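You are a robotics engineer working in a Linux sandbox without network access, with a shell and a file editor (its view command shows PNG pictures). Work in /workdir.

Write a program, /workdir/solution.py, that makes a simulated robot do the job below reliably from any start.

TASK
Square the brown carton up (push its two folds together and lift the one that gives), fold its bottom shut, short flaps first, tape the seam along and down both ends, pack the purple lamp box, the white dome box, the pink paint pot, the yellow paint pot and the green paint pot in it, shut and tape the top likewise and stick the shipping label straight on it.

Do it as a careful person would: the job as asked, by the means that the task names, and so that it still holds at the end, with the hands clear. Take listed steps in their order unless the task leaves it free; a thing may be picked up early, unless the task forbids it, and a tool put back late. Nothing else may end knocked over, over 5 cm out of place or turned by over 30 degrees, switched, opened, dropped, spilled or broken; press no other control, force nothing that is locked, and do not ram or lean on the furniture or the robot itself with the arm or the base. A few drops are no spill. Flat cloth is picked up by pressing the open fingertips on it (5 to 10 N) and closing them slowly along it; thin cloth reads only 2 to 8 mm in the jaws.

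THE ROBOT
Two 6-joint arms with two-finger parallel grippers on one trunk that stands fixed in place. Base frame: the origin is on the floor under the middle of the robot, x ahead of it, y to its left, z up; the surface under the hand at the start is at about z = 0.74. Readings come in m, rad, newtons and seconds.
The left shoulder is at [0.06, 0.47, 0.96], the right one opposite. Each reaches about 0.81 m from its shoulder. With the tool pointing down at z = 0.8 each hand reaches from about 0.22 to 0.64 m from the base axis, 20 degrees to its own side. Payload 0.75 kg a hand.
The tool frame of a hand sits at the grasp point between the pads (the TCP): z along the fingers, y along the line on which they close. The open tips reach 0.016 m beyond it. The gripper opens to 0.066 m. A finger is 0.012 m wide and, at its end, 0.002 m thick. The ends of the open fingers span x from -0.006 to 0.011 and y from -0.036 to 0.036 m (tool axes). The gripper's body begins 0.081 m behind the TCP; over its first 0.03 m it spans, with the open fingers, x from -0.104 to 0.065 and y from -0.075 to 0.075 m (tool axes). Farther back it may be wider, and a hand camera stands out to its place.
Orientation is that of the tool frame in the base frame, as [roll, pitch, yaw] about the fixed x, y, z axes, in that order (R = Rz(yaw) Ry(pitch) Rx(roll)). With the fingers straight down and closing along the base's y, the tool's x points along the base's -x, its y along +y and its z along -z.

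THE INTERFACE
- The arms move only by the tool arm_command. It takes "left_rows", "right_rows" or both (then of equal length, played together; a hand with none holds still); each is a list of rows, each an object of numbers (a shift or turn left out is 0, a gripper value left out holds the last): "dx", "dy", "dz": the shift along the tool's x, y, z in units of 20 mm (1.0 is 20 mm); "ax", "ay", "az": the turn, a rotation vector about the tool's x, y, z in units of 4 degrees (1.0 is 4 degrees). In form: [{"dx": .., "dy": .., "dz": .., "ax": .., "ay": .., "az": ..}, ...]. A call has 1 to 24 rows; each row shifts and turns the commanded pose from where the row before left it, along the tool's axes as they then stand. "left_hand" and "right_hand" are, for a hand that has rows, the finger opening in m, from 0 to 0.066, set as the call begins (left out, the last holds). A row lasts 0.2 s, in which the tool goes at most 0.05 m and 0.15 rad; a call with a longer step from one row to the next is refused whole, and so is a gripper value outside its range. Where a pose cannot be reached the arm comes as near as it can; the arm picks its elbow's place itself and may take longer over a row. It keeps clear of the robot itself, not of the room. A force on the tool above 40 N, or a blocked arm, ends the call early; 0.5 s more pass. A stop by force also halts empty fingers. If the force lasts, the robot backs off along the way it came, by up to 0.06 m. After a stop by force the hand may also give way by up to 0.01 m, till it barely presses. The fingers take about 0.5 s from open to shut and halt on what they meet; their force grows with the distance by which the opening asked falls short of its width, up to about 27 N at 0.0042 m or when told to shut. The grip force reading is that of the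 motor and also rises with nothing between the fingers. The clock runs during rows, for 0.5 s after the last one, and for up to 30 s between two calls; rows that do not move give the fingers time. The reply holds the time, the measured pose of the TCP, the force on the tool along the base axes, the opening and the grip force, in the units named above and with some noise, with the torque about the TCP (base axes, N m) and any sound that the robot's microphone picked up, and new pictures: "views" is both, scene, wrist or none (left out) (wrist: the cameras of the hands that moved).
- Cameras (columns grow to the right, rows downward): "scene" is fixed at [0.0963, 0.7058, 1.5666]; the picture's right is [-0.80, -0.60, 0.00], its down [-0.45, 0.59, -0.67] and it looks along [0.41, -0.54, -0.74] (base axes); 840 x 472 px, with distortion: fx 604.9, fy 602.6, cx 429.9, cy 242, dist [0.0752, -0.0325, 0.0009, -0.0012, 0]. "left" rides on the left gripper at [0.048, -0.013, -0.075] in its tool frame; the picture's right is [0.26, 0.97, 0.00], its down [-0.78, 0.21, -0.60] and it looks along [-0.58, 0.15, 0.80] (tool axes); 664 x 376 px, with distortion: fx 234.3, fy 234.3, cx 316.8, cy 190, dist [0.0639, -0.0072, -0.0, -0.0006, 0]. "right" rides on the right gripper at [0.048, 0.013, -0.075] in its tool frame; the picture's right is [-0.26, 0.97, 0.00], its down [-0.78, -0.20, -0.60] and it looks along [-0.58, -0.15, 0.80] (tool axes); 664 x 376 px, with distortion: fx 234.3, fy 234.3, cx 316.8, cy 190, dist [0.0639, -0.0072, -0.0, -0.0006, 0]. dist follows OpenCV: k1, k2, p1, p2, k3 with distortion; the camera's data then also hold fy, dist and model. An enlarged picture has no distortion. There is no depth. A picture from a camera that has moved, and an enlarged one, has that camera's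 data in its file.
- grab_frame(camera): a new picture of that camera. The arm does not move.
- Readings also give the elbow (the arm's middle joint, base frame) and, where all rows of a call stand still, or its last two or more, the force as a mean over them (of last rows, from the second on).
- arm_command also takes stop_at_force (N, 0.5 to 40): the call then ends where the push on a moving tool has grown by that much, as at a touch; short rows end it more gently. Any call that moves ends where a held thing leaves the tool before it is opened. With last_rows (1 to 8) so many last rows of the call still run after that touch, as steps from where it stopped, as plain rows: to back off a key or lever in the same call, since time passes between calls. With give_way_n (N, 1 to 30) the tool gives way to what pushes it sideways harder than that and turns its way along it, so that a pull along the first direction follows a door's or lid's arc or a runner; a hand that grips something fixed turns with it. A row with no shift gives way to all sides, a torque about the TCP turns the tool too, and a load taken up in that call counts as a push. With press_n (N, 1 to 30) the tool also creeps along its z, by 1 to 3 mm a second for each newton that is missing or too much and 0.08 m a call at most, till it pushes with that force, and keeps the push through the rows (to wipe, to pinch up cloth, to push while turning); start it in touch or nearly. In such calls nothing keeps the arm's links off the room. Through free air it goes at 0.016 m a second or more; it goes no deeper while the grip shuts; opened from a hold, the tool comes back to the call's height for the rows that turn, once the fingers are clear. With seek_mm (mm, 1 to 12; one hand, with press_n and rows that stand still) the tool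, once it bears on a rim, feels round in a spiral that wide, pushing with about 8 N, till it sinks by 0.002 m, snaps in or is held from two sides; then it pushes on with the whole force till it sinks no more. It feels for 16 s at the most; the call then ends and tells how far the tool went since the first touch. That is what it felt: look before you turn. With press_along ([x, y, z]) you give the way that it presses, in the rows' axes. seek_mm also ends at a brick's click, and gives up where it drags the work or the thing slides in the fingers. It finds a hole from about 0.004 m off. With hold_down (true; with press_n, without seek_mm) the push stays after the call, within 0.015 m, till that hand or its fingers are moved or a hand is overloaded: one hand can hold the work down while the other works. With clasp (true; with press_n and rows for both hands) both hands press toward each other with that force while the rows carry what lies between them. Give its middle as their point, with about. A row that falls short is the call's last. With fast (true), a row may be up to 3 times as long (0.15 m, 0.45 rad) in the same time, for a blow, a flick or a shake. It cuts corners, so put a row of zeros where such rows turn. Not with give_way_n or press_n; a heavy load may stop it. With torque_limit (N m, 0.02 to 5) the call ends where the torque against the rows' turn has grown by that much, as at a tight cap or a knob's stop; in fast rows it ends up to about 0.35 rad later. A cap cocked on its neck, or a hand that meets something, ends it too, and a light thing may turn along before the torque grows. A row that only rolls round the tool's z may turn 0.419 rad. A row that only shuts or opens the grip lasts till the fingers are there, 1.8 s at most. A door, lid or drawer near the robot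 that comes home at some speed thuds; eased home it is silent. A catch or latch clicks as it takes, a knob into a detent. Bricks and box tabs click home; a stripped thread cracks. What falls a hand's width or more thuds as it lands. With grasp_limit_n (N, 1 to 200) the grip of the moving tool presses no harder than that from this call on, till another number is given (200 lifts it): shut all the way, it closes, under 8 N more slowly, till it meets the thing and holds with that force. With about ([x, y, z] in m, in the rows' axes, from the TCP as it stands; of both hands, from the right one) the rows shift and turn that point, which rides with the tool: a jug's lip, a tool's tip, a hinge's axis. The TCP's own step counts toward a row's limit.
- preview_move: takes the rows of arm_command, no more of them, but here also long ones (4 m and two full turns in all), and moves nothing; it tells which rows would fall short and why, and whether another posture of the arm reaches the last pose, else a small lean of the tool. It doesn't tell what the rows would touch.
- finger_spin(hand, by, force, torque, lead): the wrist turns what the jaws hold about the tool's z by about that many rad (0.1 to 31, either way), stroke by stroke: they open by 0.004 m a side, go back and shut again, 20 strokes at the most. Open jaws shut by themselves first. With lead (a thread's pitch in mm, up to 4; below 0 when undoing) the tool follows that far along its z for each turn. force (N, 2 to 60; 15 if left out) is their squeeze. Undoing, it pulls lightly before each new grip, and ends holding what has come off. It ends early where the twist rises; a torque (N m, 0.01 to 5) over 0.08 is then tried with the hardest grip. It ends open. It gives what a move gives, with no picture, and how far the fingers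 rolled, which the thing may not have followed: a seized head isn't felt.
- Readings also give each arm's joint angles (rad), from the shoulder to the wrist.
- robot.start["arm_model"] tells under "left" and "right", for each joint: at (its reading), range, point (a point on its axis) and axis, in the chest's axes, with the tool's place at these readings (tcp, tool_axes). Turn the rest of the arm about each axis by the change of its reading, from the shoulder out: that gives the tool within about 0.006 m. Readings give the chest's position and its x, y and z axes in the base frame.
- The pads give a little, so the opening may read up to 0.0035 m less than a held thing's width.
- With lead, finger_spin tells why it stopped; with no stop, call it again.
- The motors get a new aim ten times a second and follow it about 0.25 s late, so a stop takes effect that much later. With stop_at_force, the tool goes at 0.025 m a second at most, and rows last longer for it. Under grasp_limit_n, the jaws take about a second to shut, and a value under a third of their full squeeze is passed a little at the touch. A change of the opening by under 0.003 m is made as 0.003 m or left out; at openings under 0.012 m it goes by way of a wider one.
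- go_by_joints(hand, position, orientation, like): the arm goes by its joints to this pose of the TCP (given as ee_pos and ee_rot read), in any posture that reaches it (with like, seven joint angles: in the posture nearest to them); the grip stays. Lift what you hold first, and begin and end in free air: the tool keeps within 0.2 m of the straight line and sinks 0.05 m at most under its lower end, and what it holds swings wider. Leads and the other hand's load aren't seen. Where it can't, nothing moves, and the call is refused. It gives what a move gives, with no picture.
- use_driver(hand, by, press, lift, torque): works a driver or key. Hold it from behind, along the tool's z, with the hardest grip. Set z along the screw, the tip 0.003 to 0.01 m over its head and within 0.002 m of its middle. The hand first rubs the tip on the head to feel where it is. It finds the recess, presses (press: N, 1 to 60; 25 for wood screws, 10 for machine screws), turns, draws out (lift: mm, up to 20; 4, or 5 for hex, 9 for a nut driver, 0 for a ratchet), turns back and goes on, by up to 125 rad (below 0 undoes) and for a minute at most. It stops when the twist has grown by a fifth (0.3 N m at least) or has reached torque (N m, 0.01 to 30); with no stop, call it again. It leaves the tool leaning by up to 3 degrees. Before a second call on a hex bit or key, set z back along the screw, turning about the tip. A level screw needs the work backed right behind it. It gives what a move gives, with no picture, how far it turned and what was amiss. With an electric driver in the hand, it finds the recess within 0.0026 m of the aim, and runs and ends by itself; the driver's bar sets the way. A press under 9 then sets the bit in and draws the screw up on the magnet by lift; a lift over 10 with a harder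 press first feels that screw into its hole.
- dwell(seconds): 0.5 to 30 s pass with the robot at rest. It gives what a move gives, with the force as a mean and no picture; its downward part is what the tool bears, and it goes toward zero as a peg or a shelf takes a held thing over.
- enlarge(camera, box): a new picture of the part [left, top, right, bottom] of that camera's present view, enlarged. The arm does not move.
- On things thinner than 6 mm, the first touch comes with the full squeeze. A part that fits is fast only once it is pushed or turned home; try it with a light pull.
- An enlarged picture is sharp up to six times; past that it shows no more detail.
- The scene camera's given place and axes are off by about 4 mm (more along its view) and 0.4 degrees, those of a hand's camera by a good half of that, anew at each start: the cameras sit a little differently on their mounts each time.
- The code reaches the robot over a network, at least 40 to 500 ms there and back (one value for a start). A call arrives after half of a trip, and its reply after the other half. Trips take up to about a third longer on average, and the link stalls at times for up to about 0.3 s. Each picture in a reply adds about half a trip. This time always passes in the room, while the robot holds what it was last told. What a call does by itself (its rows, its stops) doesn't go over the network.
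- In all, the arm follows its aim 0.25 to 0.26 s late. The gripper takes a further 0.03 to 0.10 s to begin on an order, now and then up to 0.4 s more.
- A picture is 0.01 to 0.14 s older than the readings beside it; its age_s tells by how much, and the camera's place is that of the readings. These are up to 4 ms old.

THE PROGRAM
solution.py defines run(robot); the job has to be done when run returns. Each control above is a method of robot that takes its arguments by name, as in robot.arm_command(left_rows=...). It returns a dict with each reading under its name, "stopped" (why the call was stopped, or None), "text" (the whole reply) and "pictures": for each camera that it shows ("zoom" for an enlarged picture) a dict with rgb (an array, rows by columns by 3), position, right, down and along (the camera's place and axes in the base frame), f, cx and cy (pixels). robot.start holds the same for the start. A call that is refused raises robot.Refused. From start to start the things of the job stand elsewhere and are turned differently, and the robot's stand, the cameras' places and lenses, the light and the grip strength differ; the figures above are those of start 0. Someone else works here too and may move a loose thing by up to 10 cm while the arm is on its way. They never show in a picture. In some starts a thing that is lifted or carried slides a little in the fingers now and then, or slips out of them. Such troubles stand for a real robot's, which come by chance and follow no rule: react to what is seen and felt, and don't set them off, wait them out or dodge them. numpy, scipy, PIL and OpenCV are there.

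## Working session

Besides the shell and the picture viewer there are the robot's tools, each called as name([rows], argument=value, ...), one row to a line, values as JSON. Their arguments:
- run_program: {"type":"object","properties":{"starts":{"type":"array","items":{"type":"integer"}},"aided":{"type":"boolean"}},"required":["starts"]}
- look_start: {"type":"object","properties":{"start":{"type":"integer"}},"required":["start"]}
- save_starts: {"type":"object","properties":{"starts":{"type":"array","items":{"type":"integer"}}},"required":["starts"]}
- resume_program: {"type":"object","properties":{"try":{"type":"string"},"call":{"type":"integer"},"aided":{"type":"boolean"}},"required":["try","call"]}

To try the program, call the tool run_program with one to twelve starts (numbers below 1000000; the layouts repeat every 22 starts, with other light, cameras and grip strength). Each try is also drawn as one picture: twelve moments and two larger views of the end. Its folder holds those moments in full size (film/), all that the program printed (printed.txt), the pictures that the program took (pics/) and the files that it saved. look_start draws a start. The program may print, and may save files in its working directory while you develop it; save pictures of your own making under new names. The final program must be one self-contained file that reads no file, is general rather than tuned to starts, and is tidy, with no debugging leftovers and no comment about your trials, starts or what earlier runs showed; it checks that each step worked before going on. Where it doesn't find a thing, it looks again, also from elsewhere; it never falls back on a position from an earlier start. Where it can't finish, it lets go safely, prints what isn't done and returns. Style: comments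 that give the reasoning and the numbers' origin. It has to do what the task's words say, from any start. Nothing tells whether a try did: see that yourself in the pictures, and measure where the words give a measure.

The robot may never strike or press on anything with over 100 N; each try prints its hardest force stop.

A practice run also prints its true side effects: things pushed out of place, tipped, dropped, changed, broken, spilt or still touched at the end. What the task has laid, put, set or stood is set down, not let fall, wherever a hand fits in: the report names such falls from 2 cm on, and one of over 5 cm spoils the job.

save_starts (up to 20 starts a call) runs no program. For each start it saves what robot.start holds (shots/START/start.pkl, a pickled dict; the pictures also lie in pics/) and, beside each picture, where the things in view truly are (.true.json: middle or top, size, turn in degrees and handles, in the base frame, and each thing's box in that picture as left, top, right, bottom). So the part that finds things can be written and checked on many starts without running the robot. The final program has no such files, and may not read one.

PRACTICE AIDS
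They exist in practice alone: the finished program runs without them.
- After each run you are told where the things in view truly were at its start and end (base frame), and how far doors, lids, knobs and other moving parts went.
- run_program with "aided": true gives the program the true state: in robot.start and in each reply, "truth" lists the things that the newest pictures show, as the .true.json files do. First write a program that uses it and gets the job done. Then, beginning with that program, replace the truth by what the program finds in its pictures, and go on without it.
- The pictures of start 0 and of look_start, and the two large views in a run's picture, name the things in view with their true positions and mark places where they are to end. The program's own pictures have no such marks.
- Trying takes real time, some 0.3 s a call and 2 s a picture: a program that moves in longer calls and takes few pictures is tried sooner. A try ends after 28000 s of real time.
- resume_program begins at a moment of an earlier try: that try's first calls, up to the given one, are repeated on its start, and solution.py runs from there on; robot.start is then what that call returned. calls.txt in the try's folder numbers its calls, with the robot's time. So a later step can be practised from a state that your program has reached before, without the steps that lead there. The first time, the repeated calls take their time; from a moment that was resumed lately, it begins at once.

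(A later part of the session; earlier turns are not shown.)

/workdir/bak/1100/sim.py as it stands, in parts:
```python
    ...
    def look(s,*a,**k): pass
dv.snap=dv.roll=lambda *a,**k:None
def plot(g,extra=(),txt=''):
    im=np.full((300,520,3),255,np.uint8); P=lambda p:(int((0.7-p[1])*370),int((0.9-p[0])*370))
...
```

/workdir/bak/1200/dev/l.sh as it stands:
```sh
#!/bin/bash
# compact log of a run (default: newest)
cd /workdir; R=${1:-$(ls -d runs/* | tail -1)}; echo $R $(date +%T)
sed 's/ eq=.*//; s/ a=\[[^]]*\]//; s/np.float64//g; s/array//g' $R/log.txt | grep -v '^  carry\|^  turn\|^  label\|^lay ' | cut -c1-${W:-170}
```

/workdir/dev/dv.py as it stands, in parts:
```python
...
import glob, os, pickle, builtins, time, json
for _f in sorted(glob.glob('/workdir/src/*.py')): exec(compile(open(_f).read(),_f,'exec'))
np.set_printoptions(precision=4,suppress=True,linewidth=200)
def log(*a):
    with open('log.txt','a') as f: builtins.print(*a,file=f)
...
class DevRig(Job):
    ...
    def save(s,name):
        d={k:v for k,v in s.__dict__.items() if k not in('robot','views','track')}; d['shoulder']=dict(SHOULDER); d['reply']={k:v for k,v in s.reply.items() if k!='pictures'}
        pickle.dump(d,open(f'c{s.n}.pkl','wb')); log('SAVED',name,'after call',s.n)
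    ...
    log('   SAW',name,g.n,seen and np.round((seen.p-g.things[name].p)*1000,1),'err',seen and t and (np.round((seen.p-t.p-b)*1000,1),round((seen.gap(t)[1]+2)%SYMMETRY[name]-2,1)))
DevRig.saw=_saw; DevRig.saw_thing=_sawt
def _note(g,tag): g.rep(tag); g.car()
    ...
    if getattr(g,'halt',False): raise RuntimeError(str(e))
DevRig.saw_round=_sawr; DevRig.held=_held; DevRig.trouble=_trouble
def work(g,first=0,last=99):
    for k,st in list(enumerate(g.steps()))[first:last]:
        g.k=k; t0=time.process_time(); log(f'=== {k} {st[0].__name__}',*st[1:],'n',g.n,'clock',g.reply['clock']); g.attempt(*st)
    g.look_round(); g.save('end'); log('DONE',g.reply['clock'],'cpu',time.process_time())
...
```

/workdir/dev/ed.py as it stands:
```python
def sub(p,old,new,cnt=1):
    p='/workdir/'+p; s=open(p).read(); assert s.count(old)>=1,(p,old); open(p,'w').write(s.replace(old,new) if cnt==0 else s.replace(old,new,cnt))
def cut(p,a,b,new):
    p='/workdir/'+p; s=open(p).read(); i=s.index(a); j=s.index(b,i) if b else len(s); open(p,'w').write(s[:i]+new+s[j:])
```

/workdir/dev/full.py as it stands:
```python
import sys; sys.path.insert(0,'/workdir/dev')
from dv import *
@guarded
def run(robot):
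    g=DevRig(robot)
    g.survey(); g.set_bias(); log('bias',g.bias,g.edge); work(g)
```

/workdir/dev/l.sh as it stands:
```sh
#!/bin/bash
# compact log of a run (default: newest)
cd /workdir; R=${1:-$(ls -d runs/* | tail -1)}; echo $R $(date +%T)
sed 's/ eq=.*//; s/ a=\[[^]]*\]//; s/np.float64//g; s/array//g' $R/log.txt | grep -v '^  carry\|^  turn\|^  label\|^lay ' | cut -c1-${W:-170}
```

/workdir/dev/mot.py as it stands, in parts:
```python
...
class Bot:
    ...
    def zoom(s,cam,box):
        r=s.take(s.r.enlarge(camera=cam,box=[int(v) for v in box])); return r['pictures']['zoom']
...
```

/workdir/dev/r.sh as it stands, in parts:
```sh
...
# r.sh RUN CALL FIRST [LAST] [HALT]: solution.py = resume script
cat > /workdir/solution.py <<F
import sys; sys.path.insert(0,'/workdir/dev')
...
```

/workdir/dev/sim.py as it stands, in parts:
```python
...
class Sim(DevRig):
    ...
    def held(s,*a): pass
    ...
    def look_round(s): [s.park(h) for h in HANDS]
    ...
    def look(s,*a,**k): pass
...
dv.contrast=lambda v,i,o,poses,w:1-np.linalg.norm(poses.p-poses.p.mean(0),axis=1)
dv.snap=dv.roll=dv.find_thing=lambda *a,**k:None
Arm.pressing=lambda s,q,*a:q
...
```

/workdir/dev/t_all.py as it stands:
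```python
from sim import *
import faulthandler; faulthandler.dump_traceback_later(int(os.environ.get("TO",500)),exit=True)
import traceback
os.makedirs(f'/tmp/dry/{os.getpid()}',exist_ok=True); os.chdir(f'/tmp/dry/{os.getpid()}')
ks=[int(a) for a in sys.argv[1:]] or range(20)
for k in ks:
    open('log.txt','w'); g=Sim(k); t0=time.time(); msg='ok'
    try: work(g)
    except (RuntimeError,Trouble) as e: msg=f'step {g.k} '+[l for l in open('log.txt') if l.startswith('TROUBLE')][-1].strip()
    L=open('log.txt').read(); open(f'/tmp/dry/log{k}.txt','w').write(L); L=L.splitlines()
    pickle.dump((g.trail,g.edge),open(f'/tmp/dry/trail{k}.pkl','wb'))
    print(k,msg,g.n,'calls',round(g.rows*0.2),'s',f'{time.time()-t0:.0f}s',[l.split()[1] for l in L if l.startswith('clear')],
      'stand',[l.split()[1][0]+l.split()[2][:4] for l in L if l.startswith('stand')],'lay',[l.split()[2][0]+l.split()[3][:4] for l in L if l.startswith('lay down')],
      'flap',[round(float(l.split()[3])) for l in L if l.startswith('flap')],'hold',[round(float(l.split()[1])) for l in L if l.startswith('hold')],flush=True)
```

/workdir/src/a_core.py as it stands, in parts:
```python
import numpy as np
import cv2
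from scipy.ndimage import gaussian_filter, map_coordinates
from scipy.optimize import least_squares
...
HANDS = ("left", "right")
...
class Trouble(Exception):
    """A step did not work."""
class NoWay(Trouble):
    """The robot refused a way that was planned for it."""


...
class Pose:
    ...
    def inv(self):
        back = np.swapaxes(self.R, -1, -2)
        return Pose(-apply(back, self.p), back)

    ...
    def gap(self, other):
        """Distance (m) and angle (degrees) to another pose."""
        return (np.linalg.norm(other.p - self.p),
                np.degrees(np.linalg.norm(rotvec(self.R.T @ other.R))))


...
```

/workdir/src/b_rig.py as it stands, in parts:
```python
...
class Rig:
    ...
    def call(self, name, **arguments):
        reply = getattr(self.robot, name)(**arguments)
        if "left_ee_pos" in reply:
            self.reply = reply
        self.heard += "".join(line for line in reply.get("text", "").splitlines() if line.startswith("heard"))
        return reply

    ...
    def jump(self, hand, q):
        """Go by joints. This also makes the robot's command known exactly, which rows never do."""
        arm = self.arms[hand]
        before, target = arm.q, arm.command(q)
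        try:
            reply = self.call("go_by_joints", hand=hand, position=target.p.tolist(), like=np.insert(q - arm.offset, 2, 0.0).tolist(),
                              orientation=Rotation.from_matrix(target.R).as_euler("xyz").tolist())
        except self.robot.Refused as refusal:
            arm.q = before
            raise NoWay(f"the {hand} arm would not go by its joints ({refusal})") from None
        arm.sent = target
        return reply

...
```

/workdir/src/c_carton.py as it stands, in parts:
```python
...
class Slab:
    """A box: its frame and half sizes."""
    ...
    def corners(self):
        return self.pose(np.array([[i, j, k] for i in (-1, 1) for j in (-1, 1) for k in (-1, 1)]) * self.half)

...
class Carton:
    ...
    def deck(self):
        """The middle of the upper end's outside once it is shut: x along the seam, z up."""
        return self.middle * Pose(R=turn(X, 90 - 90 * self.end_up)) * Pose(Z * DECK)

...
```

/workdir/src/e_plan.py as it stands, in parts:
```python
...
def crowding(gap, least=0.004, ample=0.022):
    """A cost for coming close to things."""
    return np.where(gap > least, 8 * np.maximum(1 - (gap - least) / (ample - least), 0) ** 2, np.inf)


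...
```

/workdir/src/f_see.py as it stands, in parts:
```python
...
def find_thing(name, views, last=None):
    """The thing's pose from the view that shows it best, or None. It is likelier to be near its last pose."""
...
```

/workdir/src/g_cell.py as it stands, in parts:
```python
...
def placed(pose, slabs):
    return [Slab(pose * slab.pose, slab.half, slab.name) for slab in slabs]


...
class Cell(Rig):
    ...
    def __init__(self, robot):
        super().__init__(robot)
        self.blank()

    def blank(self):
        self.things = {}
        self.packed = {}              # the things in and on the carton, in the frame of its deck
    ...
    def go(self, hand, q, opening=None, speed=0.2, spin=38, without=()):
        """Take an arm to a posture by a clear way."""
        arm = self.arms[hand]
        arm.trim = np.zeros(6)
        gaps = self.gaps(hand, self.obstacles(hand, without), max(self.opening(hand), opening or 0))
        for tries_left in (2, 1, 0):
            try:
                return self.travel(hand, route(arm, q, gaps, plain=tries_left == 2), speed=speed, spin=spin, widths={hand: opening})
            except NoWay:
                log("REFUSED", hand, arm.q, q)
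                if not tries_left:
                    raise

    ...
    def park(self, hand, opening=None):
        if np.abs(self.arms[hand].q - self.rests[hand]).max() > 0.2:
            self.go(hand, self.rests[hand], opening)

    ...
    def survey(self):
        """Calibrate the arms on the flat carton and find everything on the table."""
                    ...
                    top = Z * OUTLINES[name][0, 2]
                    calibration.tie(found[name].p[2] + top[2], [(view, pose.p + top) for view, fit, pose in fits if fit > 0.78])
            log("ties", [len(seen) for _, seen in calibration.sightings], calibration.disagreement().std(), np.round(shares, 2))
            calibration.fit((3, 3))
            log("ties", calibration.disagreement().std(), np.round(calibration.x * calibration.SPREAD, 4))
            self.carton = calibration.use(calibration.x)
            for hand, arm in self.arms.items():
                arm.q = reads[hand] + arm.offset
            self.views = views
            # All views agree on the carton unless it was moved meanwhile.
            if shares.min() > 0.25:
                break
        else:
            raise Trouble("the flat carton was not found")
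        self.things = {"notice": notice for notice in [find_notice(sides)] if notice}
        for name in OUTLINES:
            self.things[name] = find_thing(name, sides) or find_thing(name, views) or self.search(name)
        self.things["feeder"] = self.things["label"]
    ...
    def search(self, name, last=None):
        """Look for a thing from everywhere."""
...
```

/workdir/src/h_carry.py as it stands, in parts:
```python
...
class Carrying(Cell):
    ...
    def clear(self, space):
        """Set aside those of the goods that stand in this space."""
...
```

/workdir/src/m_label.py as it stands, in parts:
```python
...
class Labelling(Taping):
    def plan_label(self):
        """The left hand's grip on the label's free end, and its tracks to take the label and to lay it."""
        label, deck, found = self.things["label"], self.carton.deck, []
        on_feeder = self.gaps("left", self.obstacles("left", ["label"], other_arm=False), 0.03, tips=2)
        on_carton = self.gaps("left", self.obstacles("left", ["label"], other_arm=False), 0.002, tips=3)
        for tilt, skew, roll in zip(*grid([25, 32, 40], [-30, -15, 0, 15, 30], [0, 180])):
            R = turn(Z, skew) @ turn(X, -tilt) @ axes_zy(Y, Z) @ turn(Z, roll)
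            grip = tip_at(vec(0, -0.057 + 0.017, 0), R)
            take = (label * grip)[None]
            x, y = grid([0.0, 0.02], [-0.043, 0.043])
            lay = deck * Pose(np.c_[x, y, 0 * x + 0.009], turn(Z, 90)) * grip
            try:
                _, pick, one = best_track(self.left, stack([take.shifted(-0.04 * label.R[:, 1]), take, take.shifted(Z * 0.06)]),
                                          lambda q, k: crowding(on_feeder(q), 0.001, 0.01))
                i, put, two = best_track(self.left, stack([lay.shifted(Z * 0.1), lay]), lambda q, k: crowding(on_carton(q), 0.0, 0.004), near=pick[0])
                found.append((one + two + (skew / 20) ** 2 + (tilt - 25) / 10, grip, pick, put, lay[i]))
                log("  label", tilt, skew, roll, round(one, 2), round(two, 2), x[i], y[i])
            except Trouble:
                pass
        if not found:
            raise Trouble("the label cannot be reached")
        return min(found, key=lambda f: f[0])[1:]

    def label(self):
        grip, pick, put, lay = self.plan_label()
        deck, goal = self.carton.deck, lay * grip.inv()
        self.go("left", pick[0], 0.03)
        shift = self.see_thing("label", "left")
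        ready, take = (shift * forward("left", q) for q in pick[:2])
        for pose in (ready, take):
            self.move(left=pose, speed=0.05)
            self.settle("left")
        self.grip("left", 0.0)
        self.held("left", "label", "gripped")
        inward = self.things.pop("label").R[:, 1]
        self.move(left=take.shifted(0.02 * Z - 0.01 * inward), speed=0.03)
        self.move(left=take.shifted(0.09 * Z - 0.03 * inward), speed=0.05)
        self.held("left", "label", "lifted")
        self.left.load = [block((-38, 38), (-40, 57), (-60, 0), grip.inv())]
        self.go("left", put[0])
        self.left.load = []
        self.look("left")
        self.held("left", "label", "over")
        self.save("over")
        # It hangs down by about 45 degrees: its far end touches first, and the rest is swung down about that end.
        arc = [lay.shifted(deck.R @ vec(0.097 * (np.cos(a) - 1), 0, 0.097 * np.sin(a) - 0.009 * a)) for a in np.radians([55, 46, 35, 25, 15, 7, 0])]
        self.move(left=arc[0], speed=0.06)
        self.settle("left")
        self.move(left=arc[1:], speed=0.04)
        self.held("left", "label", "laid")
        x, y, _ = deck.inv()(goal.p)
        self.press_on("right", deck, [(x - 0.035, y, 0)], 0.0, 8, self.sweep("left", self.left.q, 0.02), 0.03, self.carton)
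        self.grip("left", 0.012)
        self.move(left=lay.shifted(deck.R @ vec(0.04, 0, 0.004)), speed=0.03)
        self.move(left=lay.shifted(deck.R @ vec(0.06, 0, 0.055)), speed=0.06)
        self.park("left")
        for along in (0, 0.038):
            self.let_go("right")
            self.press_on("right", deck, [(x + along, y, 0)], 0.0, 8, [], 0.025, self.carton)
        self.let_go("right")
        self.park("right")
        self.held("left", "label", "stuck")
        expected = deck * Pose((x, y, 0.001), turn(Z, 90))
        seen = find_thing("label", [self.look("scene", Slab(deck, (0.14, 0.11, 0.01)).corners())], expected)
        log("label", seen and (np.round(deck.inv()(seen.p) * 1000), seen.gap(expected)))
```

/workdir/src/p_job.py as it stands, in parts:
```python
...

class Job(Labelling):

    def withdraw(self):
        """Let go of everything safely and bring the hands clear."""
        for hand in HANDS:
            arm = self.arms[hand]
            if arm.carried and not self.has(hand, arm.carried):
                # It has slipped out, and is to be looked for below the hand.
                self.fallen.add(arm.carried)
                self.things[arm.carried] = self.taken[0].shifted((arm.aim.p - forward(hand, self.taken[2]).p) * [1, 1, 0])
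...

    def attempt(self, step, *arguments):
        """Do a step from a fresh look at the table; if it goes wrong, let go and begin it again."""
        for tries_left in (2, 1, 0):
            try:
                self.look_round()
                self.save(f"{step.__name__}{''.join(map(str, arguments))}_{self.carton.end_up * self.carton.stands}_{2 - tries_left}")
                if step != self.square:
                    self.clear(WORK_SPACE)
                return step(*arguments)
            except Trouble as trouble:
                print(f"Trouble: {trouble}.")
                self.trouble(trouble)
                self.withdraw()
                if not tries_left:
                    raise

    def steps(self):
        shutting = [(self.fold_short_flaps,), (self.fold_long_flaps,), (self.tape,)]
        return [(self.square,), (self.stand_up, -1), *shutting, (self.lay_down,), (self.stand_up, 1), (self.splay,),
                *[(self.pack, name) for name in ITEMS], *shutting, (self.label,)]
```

View /workdir/v/m1.png

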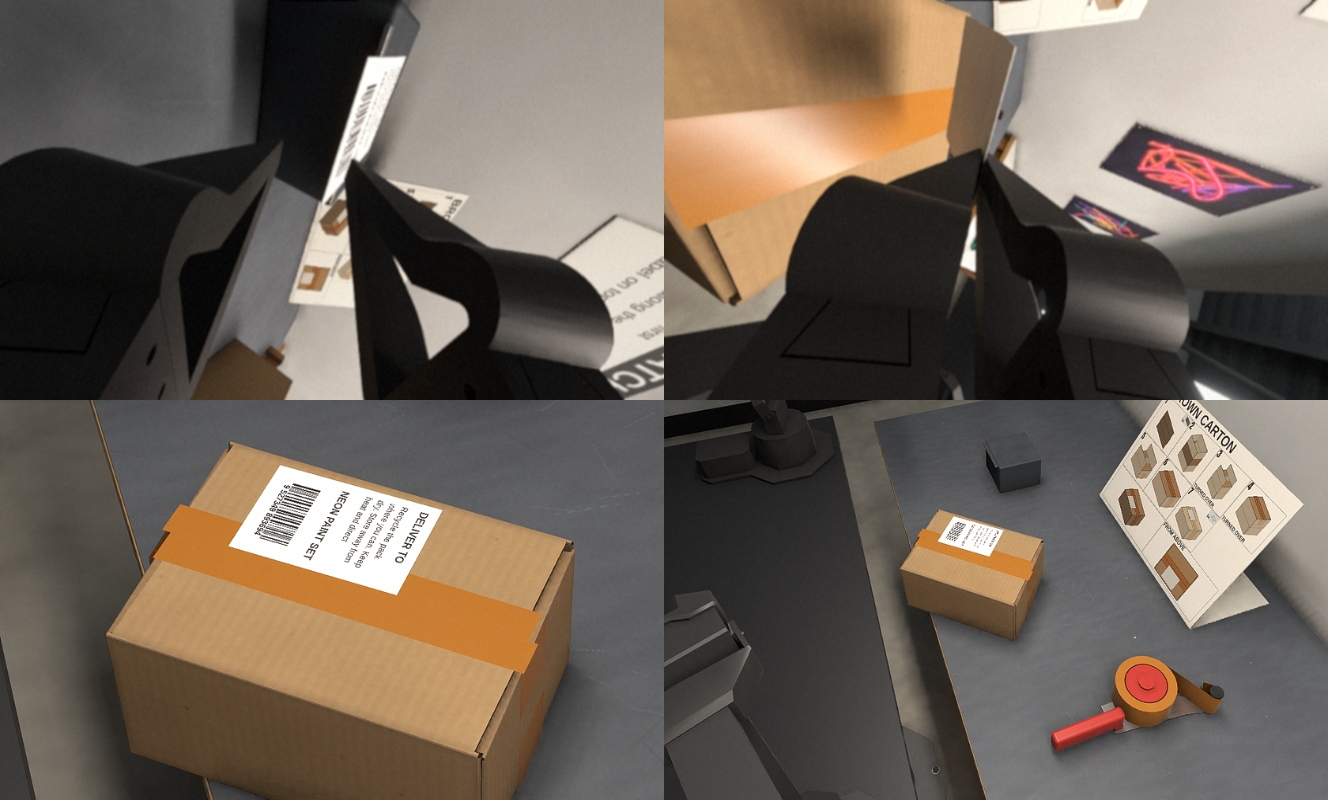

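```bash
cd /workdir && python - <<'E'
import sys; sys.path.insert(0,'dev')
from ed import *
sub('src/m_label.py','''        inward = self.things.pop("label").R[:, 1]
''','''        inward = self.things.pop("label").R[:, 1]
''')
sub('src/m_label.py','''        self.look("left")
        self.held("left", "label", "over")
''','''        self.held("left", "label", "over")
        # The label is too thin to be felt, but it can be seen to have left its feeder.
        feeder = self.things["feeder"]
        seen = find_thing("label", [self.look("scene", Slab(feeder, (0.08, 0.09, 0.02)).corners())], feeder)
        if seen and seen.gap(feeder)[0] < 0.03:
            self.things["label"] = seen
            raise Trouble("the label is still on its feeder")
''')
sub('src/m_label.py','''    def label(self):
''','''    def label(self):
        if "label" not in self.things:
            self.things["label"] = self.search("label", self.things["feeder"])
''')
sub('src/m_label.py','''        log("label", seen and (np.round(deck.inv()(seen.p) * 1000), seen.gap(expected)))
''','''        log("label", seen and (np.round(deck.inv()(seen.p) * 1000), seen.gap(expected)))
        if not seen or seen.gap(expected)[0] > 0.04:
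            raise Trouble("the label is not on the carton")
        self.packed["label"] = deck.inv() * seen
        if seen.gap(expected)[1] > 5:
            print(f"Not done well: the label is {seen.gap(expected)[1]:.0f} degrees askew.")
''')
cut('src/p_job.py','    def attempt(self',None,'''    def attempt(self, step, *arguments):
        """Do a step from a fresh look at the table; if it goes wrong, let go and begin it again."""
        for tries_left in range(TRIES)[::-1]:
            try:
                self.look_round()
                self.save(f"{step.__name__}{''.join(map(str, arguments))}_{self.carton.end_up * self.carton.stands}_{TRIES - 1 - tries_left}")
                if step != self.square:
                    self.clear(WORK_SPACE)
                return step(*arguments)
            except Trouble as trouble:
                print(f"Trouble: {trouble}.")
                self.trouble(trouble)
                self.withdraw()
                if not tries_left:
                    raise

    def steps(self):
        """What is to be done, in order: its words, its method and that method's arguments."""
        def shutting(end):
            return [(f"fold the short {end} flaps", self.fold_short_flaps), (f"fold the long {end} flaps", self.fold_long_flaps),
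                    (f"tape the {end}", self.tape)]
        return [("square the carton", self.square), ("stand it bottom up", self.stand_up, -1), *shutting("bottom"),
                ("lay it on its side", self.lay_down), ("stand it upright", self.stand_up, 1), ("spread its long flaps", self.splay),
                *[(f"pack the {name} {'box' if name in ('lamp', 'dome') else 'pot'}", self.pack, name) for name in ITEMS],
                *shutting("top"), ("stick the label on", self.label)]


def run(robot):
    job = Job(robot)
    steps = job.steps()
    try:
        job.survey()
        while steps:
            job.attempt(*steps[0][1:])
            steps.pop(0)
        print("The carton is packed, taped and labelled.")
    except Trouble as trouble:
        print(f"Stopped, as {trouble}. Not done: {', '.join(step[0] for step in steps)}.")
        for hand in HANDS:
            with suppress(Trouble):
                job.park(hand)
''')
sub('src/p_job.py','class Job(Labelling):\n','TRIES = 5\n\n\nclass Job(Labelling):\n')
sub('src/a_core.py','import numpy as np\n','from contextlib import suppress\n\nimport cv2\nimport numpy as np\n')
sub('src/a_core.py','import cv2\nfrom scipy','from scipy')
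sub('src/a_core.py','''"""The robot refused a way that was planned for it."""''','''"""The robot refused what was planned for it."""''')
sub('src/b_rig.py','''        reply = getattr(self.robot, name)(**arguments)
''','''        try:
            reply = getattr(self.robot, name)(**arguments)
        except self.robot.Refused as refusal:
            raise NoWay(f"the robot refused a call ({refusal})") from None
''')
sub('src/b_rig.py','''        except self.robot.Refused as refusal:
            arm.q = before
            raise NoWay(f"the {hand} arm would not go by its joints ({refusal})") from None
''','''        except NoWay:
            arm.q = before
            raise
''')
sub('dev/dv.py','''log(f'=== {k} {st[0].__name__}',*st[1:],'n',g.n,'clock',g.reply['clock']); g.attempt(*st)''','''log(f'=== {k} {st[1].__name__}',*st[2:],'n',g.n,'clock',g.reply['clock']); g.attempt(*st[1:])''')
sub('dev/sim.py','dv.snap=dv.roll=dv.find_thing=lambda *a,**k:None','dv.snap=dv.roll=lambda *a,**k:None\ndv.find_thing=lambda n,v,last=None:last if n=="label" and last.p[2]>0.83 else None')
E
cat > dev/build.py <<'E'
# src/*.py -> one tidy file, without the development calls
import ast,glob,re,sys
src=open('/workdir/src/0_head.txt').read()+''.join(open(f).read() for f in sorted(glob.glob('/workdir/src/*.py')))
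DEV={'note','save','saw','saw_thing','saw_round','held','trouble'}
def dev(e):
    if isinstance(e,ast.IfExp): return dev(e.body)
    if not isinstance(e,ast.Call): return False
    f=e.func
    return (isinstance(f,ast.Name) and f.id in('log','roll')) or (isinstance(f,ast.Attribute) and f.attr in DEV and getattr(f.value,'id','')=='self')
drop=set()
for n in ast.walk(ast.parse(src)):
    if isinstance(n,ast.Expr) and dev(n.value): drop|=set(range(n.lineno,n.end_lineno+1))
out=''.join(l for i,l in enumerate(src.splitlines(True),1) if i not in drop)
out=out.replace('        self.blank()\n\n    def blank(self):\n','').replace('            self.views = views\n','')
ast.parse(out); open(sys.argv[1] if sys.argv[1:] else '/workdir/solution.py','w').write(out); print(out.count('\n'),'lines')
E
cat > src/0_head.txt <<'E'
"""Make up a carton, pack it, tape it and label it, with two soft arms and three cameras.

The arms' readings are off by degrees, so the arms and the cameras are first calibrated on the flat
carton. Every step then begins with a fresh look at the table, plans its motions on a model of boxes,
and checks by sight, touch or sound that it worked. A step that did not is let go of and begun again.
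"""
E
python dev/build.py /tmp/sol.py && python -m pyflakes /tmp/sol.py 2>&1 | head -20
cat > solution.py <<'E'
import sys; sys.path.insert(0,'/workdir/dev')
from dv import *
@guarded
def run(robot):
    g=DevRig(robot,'/workdir/runs/081_start5/c42.pkl'); g.halt=True
    for h in HANDS: g.park(h)
    g.look('scene',np.concatenate([s.corners() for s in placed(g.things['notice'],PARTS['notice'])]))
    work(g,0,2)
E
```

```text
2372 lines
python3.13: No module named pyflakes
```

resume_program(try="081_start5", call=42, aided=true)

```text
start 5: the program ran to its end; ended at 326 s after 70 calls; force stops 0; side effects: none; picture: runs/083_start5/film.png
truly, at the start (base frame, m): brown carton middle [0.436, 0.017, 0.742], turned -106.0 degrees; purple lamp box middle [0.29, -0.362, 0.756], turned -103.0 degrees; brown carton inside top [0.393, 0.029, 0.828], turned -106.0 degrees; white dome box middle [0.388, -0.519, 0.76], turned 52.0 degrees; pink paint pot middle [0.373, 0.33, 0.76], turned -133.0 degrees; yellow paint pot middle [0.458, 0.497, 0.76], turned 144.0 degrees; green paint pot middle [0.288, 0.194, 0.76], turned 130.0 degrees; shipping label middle [0.497, 0.279, 0.815], turned -93.0 degrees; brown carton back bottom flap middle [0.299, -0.121, 0.752], turned to 0.0 degrees (shut 90.0, open 0.0); brown carton back wall middle [0.389, -0.146, 0.752], turned to 178.0 degrees (shut 90.0, open 0.0); label feeder middle [0.523, 0.278, 0.777], turned -93.0 degrees; brown carton back top flap middle [0.479, -0.172, 0.752], turned to 0.0 degrees (shut 90.0, open 0.0); brown carton front bottom flap middle [0.346, 0.043, 0.742], turned to 0.0 degrees (shut 90.0, open 0.0); brown carton left bottom flap middle [0.359, 0.075, 0.749],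 turned to 0.0 degrees (shut 90.0, open 0.0); brown carton left wall middle [0.445, 0.051, 0.749], turned to 2.0 degrees (shut 90.0, open 0.0); brown carton front top flap middle [0.526, -0.009, 0.742], turned to 0.0 degrees (shut 90.0, open 0.0)
truly, at the end (base frame, m): brown carton middle [0.323, -0.083, 0.876], turned -48.0 degrees; purple lamp box middle [0.29, -0.362, 0.756], turned -103.0 degrees; brown carton inside top [0.388, -0.025, 0.921], turned -48.0 degrees; white dome box middle [0.388, -0.519, 0.76], turned 52.0 degrees; pink paint pot middle [0.373, 0.33, 0.76], turned -133.0 degrees; yellow paint pot middle [0.458, 0.497, 0.76], turned 144.0 degrees; green paint pot middle [0.273, 0.32, 0.76], turned 152.0 degrees; shipping label middle [0.497, 0.279, 0.815], turned -93.0 degrees; brown carton right bottom flap middle [0.468, -0.116, 0.966], turned to -0.0 degrees (shut 90.0, open 0.0); brown carton front bottom flap middle [0.323, -0.083, 0.97], turned to 0.1 degrees (shut 90.0, open 0.0); brown carton right wall middle [0.468, -0.115, 0.876], turned to 90.7 degrees (shut 90.0, open 0.0); red tape gun middle [0.513, -0.318, 0.769], turned -6.0 degrees; brown carton right top flap middle [0.468, -0.116, 0.787], turned to -0.0 degrees (shut 90.0, open 0.0)
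truly, parts that move: brown carton back bottom flap turns from 90 (shut) to 0 (open) degrees: 0 at the start, -2.5 to 1 on the way, 0.2 at the end; brown carton back wall turns from 90 (shut) to 0 (open) degrees: 178 at the start, 45 to 178 on the way, 89.3 at the end; brown carton back top flap turns from 90 (shut) to 0 (open) degrees: 0 at the start, 0 to 0 on the way, 0 at the end; brown carton front bottom flap turns from 90 (shut) to 0 (open) degrees: 0 at the start, 0 to 0.1 on the way, 0.1 at the end; brown carton left bottom flap turns from 90 (shut) to 0 (open) degrees: 0 at the start, 0 to 0 on the way, 0 at the end; brown carton left wall turns from 90 (shut) to 0 (open) degrees: 2 at the start, 2 to 135 on the way, 90.7 at the end; brown carton front top flap turns from 90 (shut) to 0 (open) degrees: 0 at the start, 0 to 0.1 on the way, 0.1 at the end; brown carton left top flap turns from 90 (shut) to 0 (open) degrees: 0 at the start, 0 to 0 on the way, 0 at the end
```

```bash
cd /workdir && W=170 dev/l.sh | grep 'squaring\|SAW n\|rest\|TROUBLE\|clear \|nearer\|stand'; ls runs/083_start5/pics/*.png | sed 's/.*\///' | tr '\n' ' '; python - <<'E'
import cv2,glob,json,numpy as np
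fs=sorted(glob.glob('/workdir/runs/083_start5/pics/*zoom.png'))
im=cv2.imread(fs[0]); print(fs[0],im.shape); cv2.imwrite('/workdir/v/m1.png',cv2.resize(im,None,fx=1.5,fy=1.5,interpolation=cv2.INTER_CUBIC))
E
```

```text
   SAW n=45 d=0.015 moved=0 mid=[ 0.412 -0.065  0.747] open=2.0  | err=[ 0.4 -0.9 -0. ] [ 0.  -0.  -0.3] true open=2 
squaring -0.045 0.045 21.0 0.7 8.386966873494455
   SAW n=52 d=0.031 moved=1 mid=[ 0.411 -0.065  0.747] open=2.0  | err=[-0.  -0.8 -0. ] [ 0.  -0.  -0.9] true open=2 
   SAW n=55 d=0.034 moved=8 mid=[ 0.374 -0.024  0.747] open=2.0  | err=[ 0.3 -0.6 -0. ] [ 0.  -0.  -0.4] true open=2 
rest ((0.016617238056781357), (6.049802016918786))
   SAW n=58 d=0.028 moved=1 mid=[ 0.366 -0.02   0.747] open=2.0  | err=[ 0.5 -0.9 -0. ] [ 0.  -0.  -0.1] true open=2 
rest ((0.0018798678457701634), (1.9920172943939294))
squaring 0.015 0.0 7.0 0.7 9.510479058266986
   SAW n=62 d=0.029 moved=1 mid=[ 0.365 -0.02   0.747] open=2.0  | err=[ 0.3 -0.3 -0. ] [ 0. -0. -0.] true open=2 
   SAW n=65 d=0.029 moved=5 mid=[ 0.376 -0.019  0.747] open=2.0  | err=[ 0.8 -0.  -0. ] [ 0.  -0.   0.1] true open=2 
rest ((0.0026762067025928103), (3.59067542580058))
   SAW n=68 d=0.026 moved=1 mid=[ 0.38  -0.019  0.747] open=2.0  | err=[ 0.8 -0.1 -0. ] [0. 0. 0.] true open=2 
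rest ((0.003424862556490204), (2.1762741829735237))
squaring 0.0 0.0 0.0 0.7 5.870400599084412
   SAW n=72 d=0.016 moved=0 mid=[ 0.38  -0.02   0.747] open=2.0  | err=[ 0.8 -0.2 -0. ] [0. 0. 0.] true open=2 
nearer 0.004239122075780977
   SAW n=93 d=0.013 moved=8 mid=[ 0.389 -0.06   0.829] open=94.9  | err=[ 2.1 -1.9  0.5] [-0.1 -0.   0.5] true open=94 
=== 1 stand_up -1 n 93 clock 280.6
   SAW n=94 d=0.013 moved=0 mid=[ 0.389 -0.06   0.829] open=94.9  | err=[ 2.  -1.9  0.5] [-0.1 -0.   0.4] true open=94 
SAVED stand_up-1_0_0 after call 96
stand left 6.601969413236552
   SAW n=100 d=0.011 moved=0 mid=[ 0.389 -0.06   0.829] open=94.9  | err=[ 1.9 -1.7  0.4] [0.  0.  0.2] true open=94 
   SAW n=110 d=0.028 moved=5 mid=[ 0.387 -0.026  0.876] open=92.3 f-1=2 b-1=-1 | err=[ 1.  -1.5 -0.3] [ 0.   0.  -0.2] true open=91 0 0
060_zoom.png 061_zoom.png 062_zoom.png 063_zoom.png 070_zoom.png 073_zoom.png 077_zoom.png 082_zoom.png 085_zoom.png 089_zoom.png 094_zoom.png 119_zoom.png 120_zoom.png 121_zoom.png 122_zoom.png 127_zoom.png 138_zoom.png 139_zoom.png 140_zoom.png /workdir/runs/083_start5/pics/060_zoom.png (475, 840, 3)
```

View /workdir/v/m1.png

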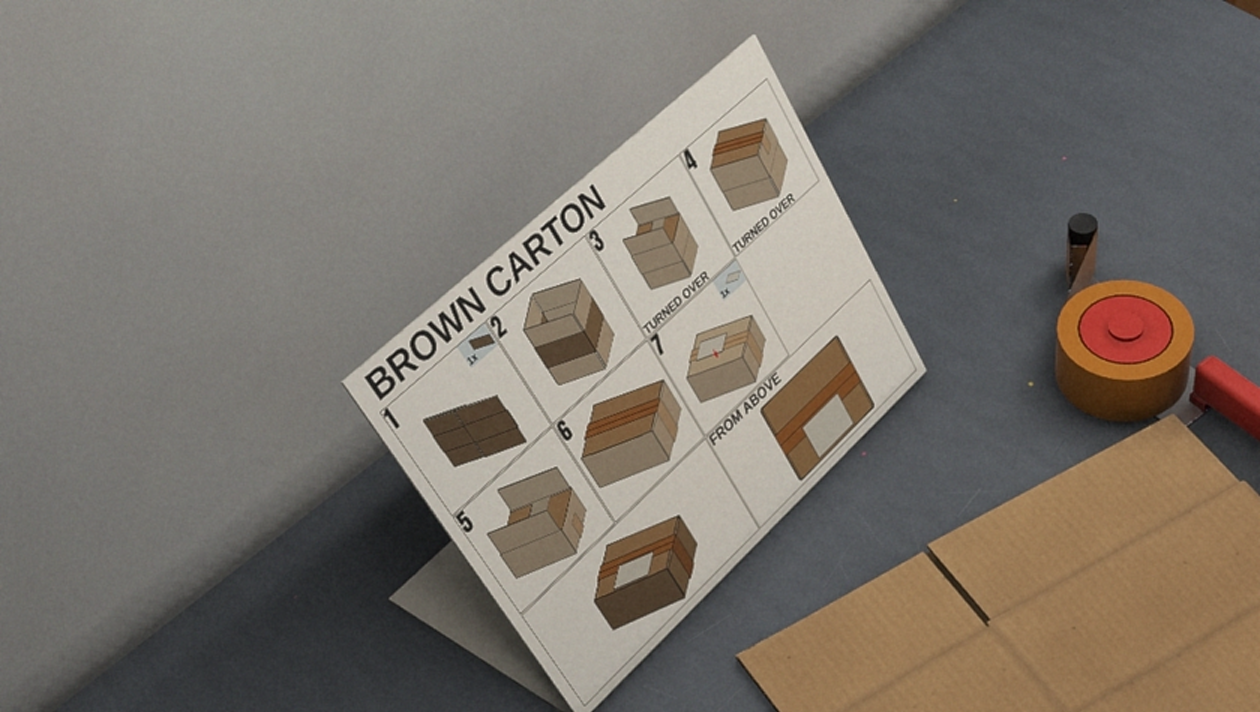

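```bash
cd /workdir && python - <<'E'
import sys; sys.path.insert(0,'dev')
from ed import *
sub('src/m_label.py','''lambda q, k: crowding(on_carton(q), 0.0, 0.004), near=pick[0])''','''lambda q, k: crowding(on_carton(q), 0.0, 0.004),
                                         50 * x, near=pick[0])''')
E
cat > dev/s.sh <<'E'
#!/bin/bash
# one-screen summary of runs: s.sh 070
cd /workdir; for R in runs/$1_*; do echo "## $R $(grep '^===' $R/log.txt | tail -1) $(grep '^DONE' $R/log.txt | cut -c1-22) $(grep '^label' $R/log.txt | sed 's/np.float64//g; s/array//g' | cut -c1-70)"; awk '/^===/{s=$2" "$3} /^TROUBLE|Error|^dv\./{print "   ["s"]",$0}' $R/log.txt | sed 's/np.float64//g' | cut -c1-${W:-170} | uniq | head -${N:-6}; done
E
cd dev && timeout 550 python t_all.py 3 && cd .. && cp dev/full.py solution.py
```

```text
3 ok 360 calls 647 s 104s ['lamp', 'green', 'pink'] stand ['l5.83', 'l0.31'] lay ['l2.73'] flap [7, 7, 2, 1, 1, 3, 1, 2, 1, 2] hold [0, 1, 0, 0, 0, 1, 0, 0, 0]
```

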